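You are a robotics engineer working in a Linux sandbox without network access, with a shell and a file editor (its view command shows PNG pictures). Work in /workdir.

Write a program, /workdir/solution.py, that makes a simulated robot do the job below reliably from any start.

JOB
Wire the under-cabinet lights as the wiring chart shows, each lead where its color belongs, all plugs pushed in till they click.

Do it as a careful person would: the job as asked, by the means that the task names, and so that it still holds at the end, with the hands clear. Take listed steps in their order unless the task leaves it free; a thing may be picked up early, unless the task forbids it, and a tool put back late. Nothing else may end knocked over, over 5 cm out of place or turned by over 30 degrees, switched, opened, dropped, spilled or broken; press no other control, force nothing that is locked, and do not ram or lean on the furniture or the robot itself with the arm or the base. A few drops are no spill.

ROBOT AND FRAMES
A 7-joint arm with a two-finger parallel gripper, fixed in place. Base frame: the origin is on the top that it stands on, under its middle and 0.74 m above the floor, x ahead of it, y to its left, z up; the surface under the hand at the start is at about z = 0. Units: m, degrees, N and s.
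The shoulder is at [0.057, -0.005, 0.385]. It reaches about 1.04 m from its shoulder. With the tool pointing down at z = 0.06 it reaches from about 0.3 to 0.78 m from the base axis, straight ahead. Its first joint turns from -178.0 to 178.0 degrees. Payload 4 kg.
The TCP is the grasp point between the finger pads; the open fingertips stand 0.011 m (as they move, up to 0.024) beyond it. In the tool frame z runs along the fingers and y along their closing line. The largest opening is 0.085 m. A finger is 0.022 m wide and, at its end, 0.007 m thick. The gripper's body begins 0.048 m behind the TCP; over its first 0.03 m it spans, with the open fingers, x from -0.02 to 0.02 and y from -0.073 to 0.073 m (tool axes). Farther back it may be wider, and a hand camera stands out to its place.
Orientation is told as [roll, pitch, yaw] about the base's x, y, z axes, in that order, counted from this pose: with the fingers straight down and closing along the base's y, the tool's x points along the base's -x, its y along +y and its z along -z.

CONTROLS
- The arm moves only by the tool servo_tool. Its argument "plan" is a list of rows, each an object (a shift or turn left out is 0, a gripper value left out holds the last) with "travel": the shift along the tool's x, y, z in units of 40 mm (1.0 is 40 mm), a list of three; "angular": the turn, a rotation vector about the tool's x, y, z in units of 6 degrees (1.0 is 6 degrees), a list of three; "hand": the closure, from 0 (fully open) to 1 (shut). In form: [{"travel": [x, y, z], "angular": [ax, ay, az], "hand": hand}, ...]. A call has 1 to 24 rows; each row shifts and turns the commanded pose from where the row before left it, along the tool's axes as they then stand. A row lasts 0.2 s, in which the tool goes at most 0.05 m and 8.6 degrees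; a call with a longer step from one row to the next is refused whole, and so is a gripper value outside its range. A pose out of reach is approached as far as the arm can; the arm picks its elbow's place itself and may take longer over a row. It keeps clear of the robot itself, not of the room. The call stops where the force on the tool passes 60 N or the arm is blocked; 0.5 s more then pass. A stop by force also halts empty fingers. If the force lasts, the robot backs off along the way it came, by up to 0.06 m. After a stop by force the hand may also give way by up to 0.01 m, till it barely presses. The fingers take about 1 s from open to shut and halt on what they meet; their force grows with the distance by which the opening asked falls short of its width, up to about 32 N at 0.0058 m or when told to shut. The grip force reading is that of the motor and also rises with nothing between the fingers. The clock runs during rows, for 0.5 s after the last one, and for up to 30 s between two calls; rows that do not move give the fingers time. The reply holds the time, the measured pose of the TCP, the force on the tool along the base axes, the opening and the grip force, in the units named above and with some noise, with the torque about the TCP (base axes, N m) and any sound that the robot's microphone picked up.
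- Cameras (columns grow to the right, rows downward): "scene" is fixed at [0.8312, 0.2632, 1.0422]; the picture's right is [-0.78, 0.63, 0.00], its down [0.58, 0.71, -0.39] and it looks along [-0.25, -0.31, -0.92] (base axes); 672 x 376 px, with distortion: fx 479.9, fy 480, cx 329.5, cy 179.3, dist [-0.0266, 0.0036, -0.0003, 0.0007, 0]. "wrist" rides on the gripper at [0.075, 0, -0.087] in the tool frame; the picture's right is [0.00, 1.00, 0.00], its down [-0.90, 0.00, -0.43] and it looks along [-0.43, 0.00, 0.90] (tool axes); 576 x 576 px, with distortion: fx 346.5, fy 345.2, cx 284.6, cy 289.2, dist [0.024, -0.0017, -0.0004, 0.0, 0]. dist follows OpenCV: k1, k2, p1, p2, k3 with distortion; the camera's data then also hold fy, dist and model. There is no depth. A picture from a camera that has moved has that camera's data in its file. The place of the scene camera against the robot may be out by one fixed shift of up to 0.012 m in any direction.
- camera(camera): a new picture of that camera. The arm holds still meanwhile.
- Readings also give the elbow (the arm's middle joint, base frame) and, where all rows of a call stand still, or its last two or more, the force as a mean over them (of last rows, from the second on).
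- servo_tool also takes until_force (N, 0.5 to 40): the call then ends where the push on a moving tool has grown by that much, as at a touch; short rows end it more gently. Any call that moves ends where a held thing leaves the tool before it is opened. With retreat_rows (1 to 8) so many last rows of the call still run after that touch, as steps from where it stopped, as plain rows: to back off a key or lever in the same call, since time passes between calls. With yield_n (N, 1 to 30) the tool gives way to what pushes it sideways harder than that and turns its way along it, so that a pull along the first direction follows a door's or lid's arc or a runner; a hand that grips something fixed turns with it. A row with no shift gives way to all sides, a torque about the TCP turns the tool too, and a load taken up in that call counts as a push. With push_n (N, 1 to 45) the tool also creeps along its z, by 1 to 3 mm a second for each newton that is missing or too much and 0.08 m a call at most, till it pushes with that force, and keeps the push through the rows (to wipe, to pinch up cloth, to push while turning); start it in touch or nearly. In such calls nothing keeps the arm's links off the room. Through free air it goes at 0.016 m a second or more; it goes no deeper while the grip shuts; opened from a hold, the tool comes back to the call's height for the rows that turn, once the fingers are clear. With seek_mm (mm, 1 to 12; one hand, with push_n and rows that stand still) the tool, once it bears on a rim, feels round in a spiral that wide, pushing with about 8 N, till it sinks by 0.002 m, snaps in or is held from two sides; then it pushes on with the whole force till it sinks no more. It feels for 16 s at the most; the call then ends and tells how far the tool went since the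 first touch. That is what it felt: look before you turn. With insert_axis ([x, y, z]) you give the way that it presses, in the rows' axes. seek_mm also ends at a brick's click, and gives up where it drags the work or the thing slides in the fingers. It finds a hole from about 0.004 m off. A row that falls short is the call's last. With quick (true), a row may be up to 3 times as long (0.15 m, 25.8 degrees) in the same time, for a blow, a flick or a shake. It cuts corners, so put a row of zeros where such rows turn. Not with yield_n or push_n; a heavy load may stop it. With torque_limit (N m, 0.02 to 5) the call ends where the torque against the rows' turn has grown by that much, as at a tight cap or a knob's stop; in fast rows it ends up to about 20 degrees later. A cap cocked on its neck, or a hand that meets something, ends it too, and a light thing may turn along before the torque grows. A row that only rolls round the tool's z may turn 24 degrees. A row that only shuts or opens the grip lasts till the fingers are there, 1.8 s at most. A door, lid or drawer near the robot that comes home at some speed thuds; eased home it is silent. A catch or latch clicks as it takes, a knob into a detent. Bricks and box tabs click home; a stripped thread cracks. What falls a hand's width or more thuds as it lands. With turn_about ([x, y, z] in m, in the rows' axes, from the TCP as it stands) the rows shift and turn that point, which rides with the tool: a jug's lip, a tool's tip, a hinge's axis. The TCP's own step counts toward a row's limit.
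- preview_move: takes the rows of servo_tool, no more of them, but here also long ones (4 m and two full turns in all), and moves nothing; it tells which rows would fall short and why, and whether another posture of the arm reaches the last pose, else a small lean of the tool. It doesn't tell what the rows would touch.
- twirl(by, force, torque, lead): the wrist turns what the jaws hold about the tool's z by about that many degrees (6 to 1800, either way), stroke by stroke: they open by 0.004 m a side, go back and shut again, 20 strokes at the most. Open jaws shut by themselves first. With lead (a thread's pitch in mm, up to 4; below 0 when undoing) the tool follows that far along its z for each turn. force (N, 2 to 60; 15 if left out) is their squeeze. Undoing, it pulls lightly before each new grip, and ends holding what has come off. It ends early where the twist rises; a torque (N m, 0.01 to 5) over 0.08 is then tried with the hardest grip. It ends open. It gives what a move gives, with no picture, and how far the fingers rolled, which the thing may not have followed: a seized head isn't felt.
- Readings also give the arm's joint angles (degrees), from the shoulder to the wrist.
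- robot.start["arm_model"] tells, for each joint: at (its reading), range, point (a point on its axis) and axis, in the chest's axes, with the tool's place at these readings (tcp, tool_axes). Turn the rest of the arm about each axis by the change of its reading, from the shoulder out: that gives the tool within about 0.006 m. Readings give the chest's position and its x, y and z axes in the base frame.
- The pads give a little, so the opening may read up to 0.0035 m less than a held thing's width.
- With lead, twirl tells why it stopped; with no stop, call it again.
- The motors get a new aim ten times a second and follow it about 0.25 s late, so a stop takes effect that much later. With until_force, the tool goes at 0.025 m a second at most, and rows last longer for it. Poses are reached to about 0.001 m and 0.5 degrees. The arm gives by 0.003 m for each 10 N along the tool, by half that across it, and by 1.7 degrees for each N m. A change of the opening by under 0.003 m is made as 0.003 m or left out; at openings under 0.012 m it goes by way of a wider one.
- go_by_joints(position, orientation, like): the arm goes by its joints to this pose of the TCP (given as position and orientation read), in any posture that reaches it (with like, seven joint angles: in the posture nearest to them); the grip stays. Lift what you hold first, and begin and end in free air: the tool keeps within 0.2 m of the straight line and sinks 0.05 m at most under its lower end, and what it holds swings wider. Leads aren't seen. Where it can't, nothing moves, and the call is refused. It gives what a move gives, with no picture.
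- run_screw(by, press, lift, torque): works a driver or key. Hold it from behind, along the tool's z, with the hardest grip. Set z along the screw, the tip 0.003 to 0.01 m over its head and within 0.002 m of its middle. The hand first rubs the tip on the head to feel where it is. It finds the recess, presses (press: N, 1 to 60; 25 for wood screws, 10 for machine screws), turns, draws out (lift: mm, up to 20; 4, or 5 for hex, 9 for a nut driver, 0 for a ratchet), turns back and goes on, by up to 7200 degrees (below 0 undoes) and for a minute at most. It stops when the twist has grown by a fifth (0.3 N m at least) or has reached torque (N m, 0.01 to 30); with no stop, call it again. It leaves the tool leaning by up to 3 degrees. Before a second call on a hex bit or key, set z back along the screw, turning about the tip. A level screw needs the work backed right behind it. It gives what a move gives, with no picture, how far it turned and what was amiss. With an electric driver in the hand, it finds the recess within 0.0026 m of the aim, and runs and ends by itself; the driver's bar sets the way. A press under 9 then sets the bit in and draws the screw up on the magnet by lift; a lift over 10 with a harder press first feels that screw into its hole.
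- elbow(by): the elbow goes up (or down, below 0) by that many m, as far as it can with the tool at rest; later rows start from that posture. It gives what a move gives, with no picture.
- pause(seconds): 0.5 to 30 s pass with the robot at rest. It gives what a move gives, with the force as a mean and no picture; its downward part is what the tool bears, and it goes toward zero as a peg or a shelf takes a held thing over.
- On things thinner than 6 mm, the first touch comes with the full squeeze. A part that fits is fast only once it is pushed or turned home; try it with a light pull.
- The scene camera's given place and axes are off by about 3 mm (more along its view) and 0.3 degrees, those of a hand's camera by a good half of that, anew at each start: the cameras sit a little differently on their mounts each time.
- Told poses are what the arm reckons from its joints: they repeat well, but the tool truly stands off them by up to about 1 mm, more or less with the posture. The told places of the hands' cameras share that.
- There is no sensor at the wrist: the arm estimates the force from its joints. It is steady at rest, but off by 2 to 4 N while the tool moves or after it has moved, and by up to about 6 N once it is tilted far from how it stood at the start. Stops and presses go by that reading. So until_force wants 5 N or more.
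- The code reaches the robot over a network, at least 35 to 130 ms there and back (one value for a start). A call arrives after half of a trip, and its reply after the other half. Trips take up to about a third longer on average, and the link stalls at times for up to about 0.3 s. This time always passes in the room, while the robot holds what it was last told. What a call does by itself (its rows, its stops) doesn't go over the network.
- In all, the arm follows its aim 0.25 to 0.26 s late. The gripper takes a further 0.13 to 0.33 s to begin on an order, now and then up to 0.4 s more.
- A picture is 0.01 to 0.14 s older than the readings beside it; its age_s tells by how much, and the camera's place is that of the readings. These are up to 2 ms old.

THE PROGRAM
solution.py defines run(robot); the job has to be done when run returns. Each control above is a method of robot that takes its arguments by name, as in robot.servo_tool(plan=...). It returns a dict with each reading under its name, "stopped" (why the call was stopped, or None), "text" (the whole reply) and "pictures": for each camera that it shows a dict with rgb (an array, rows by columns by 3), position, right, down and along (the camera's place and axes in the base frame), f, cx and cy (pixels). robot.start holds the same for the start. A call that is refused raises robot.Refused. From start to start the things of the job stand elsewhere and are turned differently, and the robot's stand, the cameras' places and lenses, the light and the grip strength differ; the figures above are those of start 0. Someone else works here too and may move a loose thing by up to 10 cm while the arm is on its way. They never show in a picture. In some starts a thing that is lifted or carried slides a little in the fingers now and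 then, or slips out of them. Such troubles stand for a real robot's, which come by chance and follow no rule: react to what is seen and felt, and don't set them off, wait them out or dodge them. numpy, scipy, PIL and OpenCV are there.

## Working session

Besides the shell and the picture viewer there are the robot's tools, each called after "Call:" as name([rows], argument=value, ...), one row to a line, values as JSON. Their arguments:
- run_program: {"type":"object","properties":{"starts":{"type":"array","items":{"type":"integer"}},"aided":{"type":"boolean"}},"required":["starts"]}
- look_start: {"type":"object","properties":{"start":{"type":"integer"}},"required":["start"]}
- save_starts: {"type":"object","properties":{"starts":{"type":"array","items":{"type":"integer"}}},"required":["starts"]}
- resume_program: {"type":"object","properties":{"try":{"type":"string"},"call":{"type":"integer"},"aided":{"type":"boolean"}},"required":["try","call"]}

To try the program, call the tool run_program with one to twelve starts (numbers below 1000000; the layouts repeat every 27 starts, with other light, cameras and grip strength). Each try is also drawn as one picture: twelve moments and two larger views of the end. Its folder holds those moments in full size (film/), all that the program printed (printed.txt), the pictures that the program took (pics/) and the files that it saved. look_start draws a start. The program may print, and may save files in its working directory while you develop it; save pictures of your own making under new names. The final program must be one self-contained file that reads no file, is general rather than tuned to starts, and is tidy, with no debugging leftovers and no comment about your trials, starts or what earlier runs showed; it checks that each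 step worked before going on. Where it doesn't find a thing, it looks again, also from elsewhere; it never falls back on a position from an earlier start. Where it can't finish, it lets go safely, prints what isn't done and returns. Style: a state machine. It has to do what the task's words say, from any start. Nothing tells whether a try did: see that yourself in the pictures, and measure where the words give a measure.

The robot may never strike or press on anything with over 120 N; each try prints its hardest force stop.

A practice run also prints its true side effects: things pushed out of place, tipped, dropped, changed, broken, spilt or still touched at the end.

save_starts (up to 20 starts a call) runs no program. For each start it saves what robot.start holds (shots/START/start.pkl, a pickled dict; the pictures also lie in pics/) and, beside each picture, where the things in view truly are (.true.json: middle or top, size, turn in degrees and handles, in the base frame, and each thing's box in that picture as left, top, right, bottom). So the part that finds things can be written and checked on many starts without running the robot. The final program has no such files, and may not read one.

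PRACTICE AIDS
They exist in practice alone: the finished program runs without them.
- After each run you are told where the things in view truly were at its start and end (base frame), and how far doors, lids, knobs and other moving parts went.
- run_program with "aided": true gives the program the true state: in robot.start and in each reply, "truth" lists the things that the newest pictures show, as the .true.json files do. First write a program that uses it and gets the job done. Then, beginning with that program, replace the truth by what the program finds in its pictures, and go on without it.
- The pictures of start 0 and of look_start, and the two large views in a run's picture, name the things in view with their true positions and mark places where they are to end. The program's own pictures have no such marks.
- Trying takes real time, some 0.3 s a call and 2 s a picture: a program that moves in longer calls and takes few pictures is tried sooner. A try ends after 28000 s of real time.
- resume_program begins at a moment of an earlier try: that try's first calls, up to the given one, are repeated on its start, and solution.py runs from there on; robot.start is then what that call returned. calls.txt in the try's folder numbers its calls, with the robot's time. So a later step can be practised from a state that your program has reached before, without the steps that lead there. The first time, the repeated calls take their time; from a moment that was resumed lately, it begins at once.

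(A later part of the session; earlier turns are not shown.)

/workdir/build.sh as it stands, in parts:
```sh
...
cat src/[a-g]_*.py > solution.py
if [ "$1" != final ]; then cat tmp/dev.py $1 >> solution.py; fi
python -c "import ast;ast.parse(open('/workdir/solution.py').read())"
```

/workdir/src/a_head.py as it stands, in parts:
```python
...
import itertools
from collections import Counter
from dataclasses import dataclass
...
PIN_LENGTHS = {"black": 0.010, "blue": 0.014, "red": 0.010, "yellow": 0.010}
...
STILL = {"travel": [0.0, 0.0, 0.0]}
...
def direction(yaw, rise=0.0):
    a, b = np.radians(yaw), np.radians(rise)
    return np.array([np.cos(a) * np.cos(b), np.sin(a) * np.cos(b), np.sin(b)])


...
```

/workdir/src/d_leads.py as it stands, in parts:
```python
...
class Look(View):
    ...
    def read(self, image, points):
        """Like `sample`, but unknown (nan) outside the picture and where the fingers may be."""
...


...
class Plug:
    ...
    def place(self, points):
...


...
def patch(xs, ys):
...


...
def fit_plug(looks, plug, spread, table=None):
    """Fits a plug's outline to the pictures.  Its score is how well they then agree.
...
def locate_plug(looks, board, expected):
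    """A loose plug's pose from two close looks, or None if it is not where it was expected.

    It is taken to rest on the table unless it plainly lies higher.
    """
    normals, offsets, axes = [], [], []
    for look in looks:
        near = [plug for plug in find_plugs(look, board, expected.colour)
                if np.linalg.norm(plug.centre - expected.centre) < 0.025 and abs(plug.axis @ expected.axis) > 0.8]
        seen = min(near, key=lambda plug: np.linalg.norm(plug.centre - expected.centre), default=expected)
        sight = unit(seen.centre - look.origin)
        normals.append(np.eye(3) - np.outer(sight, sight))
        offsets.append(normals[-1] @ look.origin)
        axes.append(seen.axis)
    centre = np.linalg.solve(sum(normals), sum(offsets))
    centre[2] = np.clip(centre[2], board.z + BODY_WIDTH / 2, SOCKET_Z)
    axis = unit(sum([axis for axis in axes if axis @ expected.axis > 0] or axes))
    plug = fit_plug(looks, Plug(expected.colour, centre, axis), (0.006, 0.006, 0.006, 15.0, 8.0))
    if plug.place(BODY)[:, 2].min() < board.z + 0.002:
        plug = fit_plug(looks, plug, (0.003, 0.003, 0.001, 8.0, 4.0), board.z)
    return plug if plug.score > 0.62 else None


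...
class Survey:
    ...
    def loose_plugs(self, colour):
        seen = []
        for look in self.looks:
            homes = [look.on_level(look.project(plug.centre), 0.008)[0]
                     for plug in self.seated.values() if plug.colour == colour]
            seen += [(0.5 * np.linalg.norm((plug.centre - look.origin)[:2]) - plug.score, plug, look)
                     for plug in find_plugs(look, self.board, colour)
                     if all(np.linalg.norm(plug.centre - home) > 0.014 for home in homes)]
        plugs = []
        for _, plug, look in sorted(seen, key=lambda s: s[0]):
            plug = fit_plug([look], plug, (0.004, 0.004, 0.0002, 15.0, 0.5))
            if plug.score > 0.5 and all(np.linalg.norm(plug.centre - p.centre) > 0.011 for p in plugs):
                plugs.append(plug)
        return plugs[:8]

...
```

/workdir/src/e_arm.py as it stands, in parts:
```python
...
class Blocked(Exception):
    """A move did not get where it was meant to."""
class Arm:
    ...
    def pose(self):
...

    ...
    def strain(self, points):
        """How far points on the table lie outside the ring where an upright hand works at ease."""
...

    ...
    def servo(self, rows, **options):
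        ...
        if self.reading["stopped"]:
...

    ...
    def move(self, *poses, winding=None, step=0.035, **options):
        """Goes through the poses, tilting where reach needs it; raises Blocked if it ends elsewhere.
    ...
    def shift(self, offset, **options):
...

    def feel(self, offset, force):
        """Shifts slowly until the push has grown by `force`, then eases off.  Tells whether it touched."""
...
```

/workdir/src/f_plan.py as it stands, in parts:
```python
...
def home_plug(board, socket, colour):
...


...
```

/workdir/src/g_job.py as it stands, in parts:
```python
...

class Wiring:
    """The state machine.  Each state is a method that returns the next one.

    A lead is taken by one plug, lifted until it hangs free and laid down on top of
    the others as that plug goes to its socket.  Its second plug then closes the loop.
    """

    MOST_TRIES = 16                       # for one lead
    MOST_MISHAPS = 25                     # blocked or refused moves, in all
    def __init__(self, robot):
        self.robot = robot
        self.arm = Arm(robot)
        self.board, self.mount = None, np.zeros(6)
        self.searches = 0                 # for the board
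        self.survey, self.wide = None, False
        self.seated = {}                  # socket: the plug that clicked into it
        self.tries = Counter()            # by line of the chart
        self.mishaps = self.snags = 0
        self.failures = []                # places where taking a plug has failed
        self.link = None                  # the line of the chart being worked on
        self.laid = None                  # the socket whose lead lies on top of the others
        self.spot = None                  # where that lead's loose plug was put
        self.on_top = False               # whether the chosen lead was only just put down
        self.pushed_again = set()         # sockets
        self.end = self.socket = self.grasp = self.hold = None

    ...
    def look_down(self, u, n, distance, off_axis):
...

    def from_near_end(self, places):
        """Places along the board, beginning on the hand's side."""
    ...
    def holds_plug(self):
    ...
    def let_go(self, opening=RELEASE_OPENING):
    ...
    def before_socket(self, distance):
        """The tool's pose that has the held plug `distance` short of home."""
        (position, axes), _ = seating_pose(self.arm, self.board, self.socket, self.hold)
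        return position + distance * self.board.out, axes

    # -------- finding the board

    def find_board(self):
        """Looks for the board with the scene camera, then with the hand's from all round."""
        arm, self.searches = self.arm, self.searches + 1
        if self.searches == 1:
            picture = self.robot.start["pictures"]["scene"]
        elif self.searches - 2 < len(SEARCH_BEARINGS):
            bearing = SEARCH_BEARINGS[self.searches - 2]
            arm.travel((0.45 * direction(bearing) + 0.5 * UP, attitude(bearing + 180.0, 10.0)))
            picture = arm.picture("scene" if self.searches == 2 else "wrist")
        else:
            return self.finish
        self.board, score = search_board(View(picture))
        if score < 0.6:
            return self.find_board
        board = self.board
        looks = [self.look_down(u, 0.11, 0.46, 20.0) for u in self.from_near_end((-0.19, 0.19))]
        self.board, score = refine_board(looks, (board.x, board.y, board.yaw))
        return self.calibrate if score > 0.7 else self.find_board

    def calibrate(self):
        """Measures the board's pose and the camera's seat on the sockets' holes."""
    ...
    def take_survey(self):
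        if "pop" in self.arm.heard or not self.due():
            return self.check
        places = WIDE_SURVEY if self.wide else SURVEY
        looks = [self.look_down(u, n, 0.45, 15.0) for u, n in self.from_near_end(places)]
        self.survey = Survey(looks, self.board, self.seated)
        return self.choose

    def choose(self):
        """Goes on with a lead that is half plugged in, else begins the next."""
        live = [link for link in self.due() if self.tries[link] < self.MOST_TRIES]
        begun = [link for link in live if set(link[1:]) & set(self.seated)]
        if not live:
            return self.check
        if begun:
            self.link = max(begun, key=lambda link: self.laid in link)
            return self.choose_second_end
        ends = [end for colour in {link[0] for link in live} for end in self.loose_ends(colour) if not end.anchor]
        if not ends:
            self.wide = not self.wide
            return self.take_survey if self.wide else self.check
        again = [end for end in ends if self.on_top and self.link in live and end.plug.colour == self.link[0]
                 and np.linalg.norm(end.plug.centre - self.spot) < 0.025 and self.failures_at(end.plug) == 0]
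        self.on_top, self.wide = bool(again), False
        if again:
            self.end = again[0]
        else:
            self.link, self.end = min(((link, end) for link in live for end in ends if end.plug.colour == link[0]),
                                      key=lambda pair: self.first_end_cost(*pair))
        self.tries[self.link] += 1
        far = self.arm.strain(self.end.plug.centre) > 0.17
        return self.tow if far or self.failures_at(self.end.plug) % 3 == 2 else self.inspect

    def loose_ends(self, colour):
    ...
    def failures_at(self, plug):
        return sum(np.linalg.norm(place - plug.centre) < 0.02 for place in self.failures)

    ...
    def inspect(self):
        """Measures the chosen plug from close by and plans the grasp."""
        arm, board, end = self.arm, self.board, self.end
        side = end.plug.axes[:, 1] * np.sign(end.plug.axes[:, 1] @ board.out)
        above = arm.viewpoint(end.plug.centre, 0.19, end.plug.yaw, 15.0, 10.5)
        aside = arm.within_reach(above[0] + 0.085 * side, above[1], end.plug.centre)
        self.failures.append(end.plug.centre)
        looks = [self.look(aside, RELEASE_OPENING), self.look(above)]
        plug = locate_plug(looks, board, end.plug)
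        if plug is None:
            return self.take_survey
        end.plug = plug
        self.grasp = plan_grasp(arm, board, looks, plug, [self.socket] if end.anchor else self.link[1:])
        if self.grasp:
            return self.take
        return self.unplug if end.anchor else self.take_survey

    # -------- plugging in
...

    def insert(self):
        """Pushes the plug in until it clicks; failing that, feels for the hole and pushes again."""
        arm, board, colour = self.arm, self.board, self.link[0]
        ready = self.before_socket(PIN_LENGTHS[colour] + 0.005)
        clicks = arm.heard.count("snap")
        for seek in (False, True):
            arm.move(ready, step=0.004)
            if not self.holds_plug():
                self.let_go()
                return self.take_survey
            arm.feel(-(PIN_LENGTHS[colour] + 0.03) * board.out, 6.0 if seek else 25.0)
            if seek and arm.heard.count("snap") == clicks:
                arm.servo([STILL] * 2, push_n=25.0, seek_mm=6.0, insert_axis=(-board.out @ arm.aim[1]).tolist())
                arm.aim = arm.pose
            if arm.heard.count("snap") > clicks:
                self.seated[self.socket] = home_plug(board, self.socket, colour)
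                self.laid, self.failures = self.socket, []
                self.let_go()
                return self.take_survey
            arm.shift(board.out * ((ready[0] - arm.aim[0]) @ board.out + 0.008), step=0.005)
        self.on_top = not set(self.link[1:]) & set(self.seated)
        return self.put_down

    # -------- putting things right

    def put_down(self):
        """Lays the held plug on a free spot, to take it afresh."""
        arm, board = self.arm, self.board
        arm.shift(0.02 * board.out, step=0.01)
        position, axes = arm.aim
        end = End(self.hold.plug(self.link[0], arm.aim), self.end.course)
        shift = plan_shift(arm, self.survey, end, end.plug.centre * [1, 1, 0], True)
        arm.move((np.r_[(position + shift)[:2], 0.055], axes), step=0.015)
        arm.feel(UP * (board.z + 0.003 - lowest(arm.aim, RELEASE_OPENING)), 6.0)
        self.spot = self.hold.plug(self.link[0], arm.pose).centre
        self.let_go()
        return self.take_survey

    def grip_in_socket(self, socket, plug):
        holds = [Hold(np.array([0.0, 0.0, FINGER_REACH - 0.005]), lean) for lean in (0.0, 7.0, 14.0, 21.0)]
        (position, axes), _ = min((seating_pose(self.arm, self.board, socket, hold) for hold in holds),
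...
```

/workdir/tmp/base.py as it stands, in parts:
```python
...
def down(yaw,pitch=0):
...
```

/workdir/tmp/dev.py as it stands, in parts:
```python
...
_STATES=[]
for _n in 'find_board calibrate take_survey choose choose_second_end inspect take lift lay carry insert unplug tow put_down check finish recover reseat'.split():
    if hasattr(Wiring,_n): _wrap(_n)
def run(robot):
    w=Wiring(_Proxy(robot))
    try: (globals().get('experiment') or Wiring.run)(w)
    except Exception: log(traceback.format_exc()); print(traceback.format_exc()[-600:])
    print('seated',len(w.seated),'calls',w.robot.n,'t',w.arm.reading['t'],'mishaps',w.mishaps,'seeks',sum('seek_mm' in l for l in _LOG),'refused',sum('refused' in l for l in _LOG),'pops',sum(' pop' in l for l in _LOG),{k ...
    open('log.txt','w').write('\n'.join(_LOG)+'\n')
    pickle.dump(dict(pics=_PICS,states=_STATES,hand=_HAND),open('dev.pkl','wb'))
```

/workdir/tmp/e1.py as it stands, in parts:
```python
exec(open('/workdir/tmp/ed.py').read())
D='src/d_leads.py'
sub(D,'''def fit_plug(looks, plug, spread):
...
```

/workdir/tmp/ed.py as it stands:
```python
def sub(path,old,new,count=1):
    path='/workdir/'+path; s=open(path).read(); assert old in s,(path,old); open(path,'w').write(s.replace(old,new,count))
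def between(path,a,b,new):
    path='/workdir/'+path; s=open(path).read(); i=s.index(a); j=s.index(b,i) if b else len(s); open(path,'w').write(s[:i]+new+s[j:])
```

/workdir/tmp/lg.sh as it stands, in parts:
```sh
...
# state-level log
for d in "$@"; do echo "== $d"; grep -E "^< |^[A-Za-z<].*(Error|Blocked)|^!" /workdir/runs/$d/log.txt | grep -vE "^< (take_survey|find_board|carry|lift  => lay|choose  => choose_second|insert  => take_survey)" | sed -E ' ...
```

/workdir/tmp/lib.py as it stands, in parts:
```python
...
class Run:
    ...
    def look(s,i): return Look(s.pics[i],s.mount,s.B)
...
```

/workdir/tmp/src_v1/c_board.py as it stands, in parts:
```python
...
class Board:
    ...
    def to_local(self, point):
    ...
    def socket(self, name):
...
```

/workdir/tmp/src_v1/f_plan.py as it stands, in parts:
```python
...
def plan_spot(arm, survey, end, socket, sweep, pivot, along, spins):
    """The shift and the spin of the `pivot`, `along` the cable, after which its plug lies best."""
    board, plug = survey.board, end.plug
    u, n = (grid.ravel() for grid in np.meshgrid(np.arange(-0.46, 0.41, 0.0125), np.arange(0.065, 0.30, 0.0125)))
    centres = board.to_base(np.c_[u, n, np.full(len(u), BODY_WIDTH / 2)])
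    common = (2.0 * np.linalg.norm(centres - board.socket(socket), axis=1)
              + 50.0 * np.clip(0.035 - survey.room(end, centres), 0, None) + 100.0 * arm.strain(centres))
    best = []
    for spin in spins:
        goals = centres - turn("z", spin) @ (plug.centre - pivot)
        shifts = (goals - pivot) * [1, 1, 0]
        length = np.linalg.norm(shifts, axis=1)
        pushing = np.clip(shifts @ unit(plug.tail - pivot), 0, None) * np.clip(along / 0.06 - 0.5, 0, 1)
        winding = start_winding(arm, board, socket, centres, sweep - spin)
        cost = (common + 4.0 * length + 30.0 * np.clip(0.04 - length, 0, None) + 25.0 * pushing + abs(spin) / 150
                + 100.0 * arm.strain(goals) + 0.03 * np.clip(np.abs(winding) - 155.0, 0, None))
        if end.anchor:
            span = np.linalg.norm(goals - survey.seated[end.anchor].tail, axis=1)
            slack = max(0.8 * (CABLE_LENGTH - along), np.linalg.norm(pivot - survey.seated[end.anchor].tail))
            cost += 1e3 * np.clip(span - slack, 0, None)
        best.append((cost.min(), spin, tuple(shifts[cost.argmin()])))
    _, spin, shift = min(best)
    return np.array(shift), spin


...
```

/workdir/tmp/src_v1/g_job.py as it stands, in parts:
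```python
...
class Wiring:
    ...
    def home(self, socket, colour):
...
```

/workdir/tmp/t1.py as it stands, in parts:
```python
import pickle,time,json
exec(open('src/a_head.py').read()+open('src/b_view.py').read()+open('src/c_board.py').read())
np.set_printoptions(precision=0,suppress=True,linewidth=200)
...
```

```bash
cd /workdir && cat > tmp/e2.py <<'E'
exec(open('/workdir/tmp/ed.py').read())
D='src/d_leads.py'; G='src/g_job.py'
sub(D,'''        plug = fit_plug(looks, plug, (0.003, 0.003, 0.001, 8.0, 4.0), board.z)
''','''        plug.axis = direction(plug.yaw) if plug.colour == "black" else plug.axis      # its shadow hides its pitch
        plug = fit_plug(looks, plug, (0.003, 0.003, 0.001, 8.0, 0.1 if plug.colour == "black" else 4.0), board.z)
''')
sub(D,'''            plug = fit_plug([look], plug, (0.004, 0.004, 0.0002, 15.0, 0.5))
            if plug.score > 0.5 and all(''','''            plug = fit_plug([look], plug, (0.004, 0.004, 0.0002, 15.0, 0.5))
            whole = np.isfinite(look.read(look.clutter, plug.place(patch((-24, 22), (0,))))).all()
            if whole and plug.score > 0.5 and all(''')
between(G,'    def insert(self):','    # -------- putting things right','''    def insert(self):
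        """Pushes the plug straight in until it clicks."""
        self.home, self.clicks = self.before_socket(0.0), self.arm.heard.count("snap")
        self.push(self.home, 25.0)
        return self.release if self.clicked() else self.level if self.pin_entered() else self.seek

    def seek(self):
        """Feels round for a hole that the pin has missed."""
        arm = self.arm
        self.push(self.home, 6.0)
        if not self.clicked():
            arm.servo([STILL] * 2, push_n=25.0, seek_mm=6.0, insert_axis=(-self.board.out @ arm.aim[1]).tolist())
            arm.aim = arm.pose
        return self.release if self.clicked() else self.level if self.pin_entered() else self.withdraw

    def level(self):
        """A pin that wedges in its hole sits askew in the fingers: tries it tipped up and down."""
        board, (position, axes) = self.board, self.home
        wedged = self.arm.pose[0]
        position = wedged - board.out * ((wedged - position) @ board.out)
        pivot = board.socket(self.socket) - PIN_LENGTHS[self.link[0]] / 2 * board.out
        for pitch in (4.0, -4.0, 8.0, -8.0):
            tip = Rotation.from_rotvec(np.radians(pitch) * board.along).as_matrix()
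            self.push((pivot + tip @ (position - pivot), tip @ axes), 30.0)
            if self.clicked():
                return self.release
        return self.withdraw

    def release(self):
        colour = self.link[0]
        self.seated[self.socket] = home_plug(self.board, self.socket, colour)
        self.laid, self.failures[colour] = self.socket, []
        self.let_go()
        return self.take_survey

    def withdraw(self):
        self.back_out(self.home[0] + 0.027 * self.board.out)
        self.on_top = not set(self.link[1:]) & set(self.seated)
        return self.put_down

''')
sub(G,'''        return position + distance * self.board.out, axes
''','''        return position + distance * self.board.out, axes

    def back_out(self, position):
        """Draws the tool straight away from the board until it is as far out as `position`."""
        distance = (position - self.arm.aim[0]) @ self.board.out
        if distance > 0.002:
            self.arm.shift(distance * self.board.out, step=0.005)

    def push(self, home, force):
        """Pushes the held plug toward `home` from just before its socket."""
        arm, out, pin = self.arm, self.board.out, PIN_LENGTHS[self.link[0]]
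        ready = home[0] + (pin + 0.005) * out
        self.back_out(ready)
        arm.move((ready, home[1]), step=0.004)
        if not self.holds_plug():
            raise Blocked("the plug has left the fingers")
        arm.feel(-(pin + 0.005 + force / 1000.0) * out, force)

    def clicked(self):
        return self.arm.heard.count("snap") > self.clicks

    def pin_entered(self):
        return (self.arm.pose[0] - self.home[0]) @ self.board.out < PIN_LENGTHS[self.link[0]] - 0.003
''')
sub(G,'''        self.failures = []                # places where taking a plug has failed
''','''        self.failures = defaultdict(list)  # by colour: places where taking a plug has failed
        self.cramped = []                 # places of plugs that the fingers found no room at
''')
sub(G,"self.end = self.socket = self.grasp = self.hold = None","self.end = self.socket = self.grasp = self.hold = self.home = None\n        self.clicks = 0                   # heard before the present plug was pushed")
sub('src/a_head.py','import Counter','import Counter, defaultdict')
sub(G,'''        far = self.arm.strain(self.end.plug.centre) > 0.17
        return self.tow if far or self.failures_at(self.end.plug) % 3 == 2 else self.inspect
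''','''        plug = self.end.plug
        stuck = self.arm.strain(plug.centre) > 0.17 or count_near(self.cramped, plug) or self.failures_at(plug) % 3 == 2
        return self.tow if stuck else self.inspect
''')
sub(G,"return sum(np.linalg.norm(place - plug.centre) < 0.02 for place in self.failures)","return count_near(self.failures[plug.colour], plug)")
sub(G,'''class Wiring:''','''def count_near(places, plug):
    return sum(np.linalg.norm(place - plug.centre) < 0.02 for place in places)


class Wiring:''')
sub(G,"        self.failures.append(end.plug.centre)\n        looks","        self.failures[end.plug.colour].append(end.plug.centre)\n        looks")
sub(G,"        self.failures.append(end.plug.centre)\n        grasp","        self.failures[end.plug.colour].append(end.plug.centre)\n        self.cramped = [place for place in self.cramped if not count_near([place], end.plug)]\n        grasp")
sub(G,'''        return self.unplug if end.anchor else self.take_survey
''','''        if end.anchor:
            return self.unplug
        self.cramped.append(plug.centre)
        return self.take_survey
''')
sub(G,'''        looks = [self.look_down(u, n, 0.45, 15.0) for u, n in self.from_near_end(places)]
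''','''        looks = [self.look_down(u, n, 0.45, 15.0) for u, n in self.from_near_end(places)]
        if self.spot is not None and self.board.to_local(self.spot)[1] > 0.27 and not self.wide:
            looks.append(self.look_down(self.board.to_local(self.spot)[0], 0.24, 0.42, 15.0))
''')
sub(G,"ends if self.on_top and self.link in live","ends if self.on_top and self.spot is not None and self.link in live")
sub('tmp/dev.py',"insert unplug tow","insert seek level release withdraw unplug tow")
sub('tmp/dev.py',"insert>take_survey ","insert>release release>take_survey ")
sub('tmp/lg.sh',"insert  => take_survey","insert  => release|release")
E
python tmp/e2.py && ./build.sh && python - <<'E'
# which way does a positive pitch about `along` tip the pin?
exec(open('/workdir/tmp/lib.py').read())
b=Board(0,0,30); print(Rotation.from_rotvec(np.radians(4)*b.along).as_matrix()@(-b.out))
E
```

```text
[-0.4988  0.8639  0.0698]
```

Call:
run_program(starts=[12,3,6,8])

```text
start 12: the program ran to its end; ended at 863 s after 396 calls; force stops 0; side effects: none; picture: runs/023_start12/film.png
truly, at the start (base frame, m): black lead middle [0.656, -0.295, 0.003]; black plug middle [0.785, -0.401, 0.007], turned -153.0 degrees; black plug middle [0.527, -0.19, 0.007], turned -160.0 degrees; blue lead middle [0.665, -0.12, 0.003]; blue plug middle [0.81, -0.208, 0.007], turned -161.0 degrees; blue plug middle [0.521, -0.032, 0.007], turned -170.0 degrees; red lead middle [0.563, -0.14, 0.003]; red plug middle [0.715, -0.207, 0.007], turned -144.0 degrees; red plug middle [0.41, -0.073, 0.007], turned -133.0 degrees; yellow lead middle [0.305, 0.063, 0.003]; yellow plug middle [0.438, -0.039, 0.007], turned 74.0 degrees; yellow plug middle [0.173, 0.164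, 0.007], turned 72.0 degrees; yellow lead middle [0.449, 0.159, 0.003]; yellow plug middle [0.564, 0.039, 0.007], turned 68.0 degrees; yellow plug middle [0.334, 0.28, 0.007], turned 63.0 degrees; yellow lead middle [0.372, 0.176, 0.003]
truly, at the end (base frame, m): black lead middle [0.674, -0.221, 0.021]; black plug middle [0.561, -0.224, 0.032], turned 66.0 degrees; black plug middle [0.657, -0.319, 0.033], turned 90.0 degrees; blue lead middle [0.627, -0.165, 0.019]; blue plug middle [0.606, -0.271, 0.032], turned -24.0 degrees; blue plug middle [0.531, -0.197, 0.032], turned 173.0 degrees; red lead middle [0.5, -0.048, 0.018]; red plug middle [0.504, -0.167, 0.032], turned -159.0 degrees; red plug middle [0.391, -0.054, 0.032], turned -136.0 degrees; yellow lead middle [0.473, -0.018, 0.016]; yellow plug middle [0.448, -0.111, 0.032], turned -115.0 degrees; yellow plug middle [0.363, -0.026, 0.033], turned -64.0 degrees; yellow lead middle [0.303, 0.144, 0.021]; yellow plug middle [0.179, 0.158, 0.033], turned 31.0 degrees; yellow plug middle [0.306, 0.031, 0.033], turned -149.0 degrees; yellow lead middle [0.359, 0.098, 0.016]
seated 12 calls 396 t 862.7 mishaps 0 seeks 1 refused 0 pops 0 {'inspect>take_survey': 3, 'choose>tow': 2, 'lift>put_down': 1, 'put_down>take_survey': 1, 'insert>seek': 1, 'seek>release': 1}

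start 3: the program ran to its end; ended at 699 s after 313 calls; force stops 0; side effects: none; picture: runs/023_start3/film.png
truly, at the start (base frame, m): black lead middle [0.569, -0.108, 0.003]; black plug middle [0.701, -0.21, 0.007], turned -151.0 degrees; black plug middle [0.437, -0.006, 0.007], turned -159.0 degrees; blue lead middle [0.624, -0.196, 0.003]; blue plug middle [0.752, -0.307, 0.007], turned -172.0 degrees; blue plug middle [0.496, -0.085, 0.007], turned 179.0 degrees; red lead middle [0.682, -0.002, 0.003]; red plug middle [0.756, -0.151, 0.007], turned 176.0 degrees; red plug middle [0.607, 0.147, 0.007], turned -173.0 degrees; yellow lead middle [0.27, 0.214, 0.004]; yellow plug middle [0.396, 0.112, 0.007], turned -162.0 degrees; yellow lead middle [0.263, 0.224, 0.003]; yellow plug middle [0.332, 0.074, 0.007], turned 66.0 degrees; yellow lead middle [0.415, 0.29, 0.003]; yellow plug middle [0.488, 0.14, 0.007], turned 48.0 degrees; yellow plug middle [0.342, 0.44, 0.007], turned 45.0 degrees
truly, at the end (base frame, m): black lead middle [0.627, -0.1, 0.017]; black plug middle [0.622, -0.213, 0.033], turned 50.0 degrees; black plug middle [0.526, -0.118, 0.032], turned -136.0 degrees; blue lead middle [0.591, -0.06, 0.017]; blue plug middle [0.57, -0.165, 0.032], turned -40.0 degrees; blue plug middle [0.496, -0.091, 0.032], turned 121.0 degrees; red lead middle [0.466, 0.057, 0.018]; red plug middle [0.469, -0.061, 0.032], turned -3.0 degrees; red plug middle [0.356, 0.052, 0.033], turned -72.0 degrees; yellow lead middle [0.437, 0.091, 0.017]; yellow plug middle [0.413, -0.005, 0.032], turned 39.0 degrees; yellow plug middle [0.328, 0.08, 0.033], turned -67.0 degrees; yellow lead middle [0.325, 0.203, 0.017]; yellow plug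 middle [0.215, 0.193, 0.033], turned 54.0 degrees; yellow plug middle [0.299, 0.109, 0.033], turned -131.0 degrees; yellow lead middle [0.267, 0.251, 0.019]
seated 12 calls 313 t 699.0 mishaps 0 seeks 0 refused 0 pops 0 {}

start 6: the program ran to its end; ended at 735 s after 329 calls; force stops 0; side effects: none; picture: runs/023_start6/film.png
truly, at the start (base frame, m): black lead middle [0.307, -0.109, 0.003]; black plug middle [0.186, -0.223, 0.007], turned 134.0 degrees; black plug middle [0.429, 0.005, 0.007], turned 132.0 degrees; blue lead middle [0.393, -0.063, 0.003]; blue plug middle [0.266, -0.175, 0.007], turned 112.0 degrees; blue plug middle [0.52, 0.049, 0.007], turned 103.0 degrees; red lead middle [0.327, -0.17, 0.003]; red plug middle [0.197, -0.274, 0.007], turned 98.0 degrees; red plug middle [0.458, -0.067, 0.007], turned 109.0 degrees; yellow lead middle [0.736, 0.238, 0.003]; yellow plug middle [0.616, 0.122, 0.007], turned -24.0 degrees; yellow plug middle [0.856, 0.354, 0.007], turned -27.0 degrees; yellow lead middle [0.721, 0.011, 0.003]; yellow plug middle [0.589, -0.09, 0.007], turned -38.0 degrees; yellow plug middle [0.854, 0.113, 0.007], turned -43.0 degrees; yellow lead middle [0.797, 0.103, 0.003]
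truly, at the end (base frame, m): black lead middle [0.394, -0.133, 0.02]; black plug middle [0.377, -0.031, 0.032], turned -117.0 degrees; black plug middle [0.282, -0.126, 0.033], turned 56.0 degrees; blue lead middle [0.435, -0.095, 0.015]; blue plug middle [0.33, -0.075, 0.032], turned -132.0 degrees; blue plug middle [0.404, -0.001, 0.032], turned -159.0 degrees; red lead middle [0.552, 0.03, 0.016]; red plug middle [0.547, 0.139, 0.032], turned -29.0 degrees; red plug middle [0.434, 0.026, 0.032], turned 176.0 degrees; yellow lead middle [0.587, 0.058, 0.015]; yellow plug middle [0.575, 0.167, 0.033], turned -22.0 degrees; yellow plug middle [0.49, 0.082, 0.031], turned -44.0 degrees; yellow lead middle [0.746, 0.229, 0.017]; yellow plug middle [0.759, 0.351, 0.032], turned 45.0 degrees; yellow plug middle [0.632, 0.224, 0.033], turned 152.0 degrees; yellow lead middle [0.7, 0.171, 0.016]
seated 12 calls 329 t 735.2 mishaps 0 seeks 0 refused 0 pops 1 {'choose_second_end>unplug': 1, 'unplug>lift': 1}

start 8: the program ran to its end; ended at 656 s after 308 calls; force stops 0; side effects: none; picture: runs/023_start8/film.png
truly, at the start (base frame, m): black lead middle [0.382, -0.075, 0.004]; black plug middle [0.268, -0.197, 0.007], turned 45.0 degrees; black plug middle [0.494, 0.049, 0.007], turned 141.0 degrees; blue lead middle [0.332, -0.149, 0.003]; blue plug middle [0.181, -0.225, 0.007], turned 85.0 degrees; blue plug middle [0.484, -0.073, 0.007], turned 75.0 degrees; red lead middle [0.488, -0.161, 0.003]; red plug middle [0.39, -0.296, 0.007], turned 114.0 degrees; red plug middle [0.585, -0.025, 0.007], turned 125.0 degrees; yellow lead middle [0.693, 0.26, 0.003]; yellow plug middle [0.583, 0.135, 0.007], turned -20.0 degrees; yellow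 plug middle [0.803, 0.385, 0.007], turned -22.0 degrees; yellow lead middle [0.689, 0.158, 0.003]; yellow plug middle [0.569, 0.042, 0.007], turned -22.0 degrees; yellow plug middle [0.81, 0.273, 0.007], turned -27.0 degrees; yellow lead middle [0.785, 0.122, 0.003]
truly, at the end (base frame, m): black lead middle [0.394, -0.133, 0.018]; black plug middle [0.282, -0.126, 0.033], turned -124.0 degrees; black plug middle [0.377, -0.031, 0.032], turned 109.0 degrees; blue lead middle [0.436, -0.094, 0.016]; blue plug middle [0.33, -0.075, 0.032], turned -126.0 degrees; blue plug middle [0.404, -0.001, 0.032], turned 56.0 degrees; red lead middle [0.553, 0.03, 0.019]; red plug middle [0.547, 0.139, 0.032], turned -39.0 degrees; red plug middle [0.434, 0.026, 0.033], turned 145.0 degrees; yellow lead middle [0.588, 0.059, 0.017]; yellow plug middle [0.575, 0.167, 0.033], turned -107.0 degrees; yellow plug middle [0.491, 0.083, 0.032], turned -163.0 degrees; yellow lead middle [0.699, 0.171, 0.016]; yellow plug middle [0.688, 0.28, 0.032], turned 27.0 degrees; yellow plug middle [0.603, 0.195, 0.033], turned 149.0 degrees; yellow lead middle [0.747, 0.229, 0.017]
seated 12 calls 308 t 656.3 mishaps 0 seeks 0 refused 0 pops 0 {}
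```

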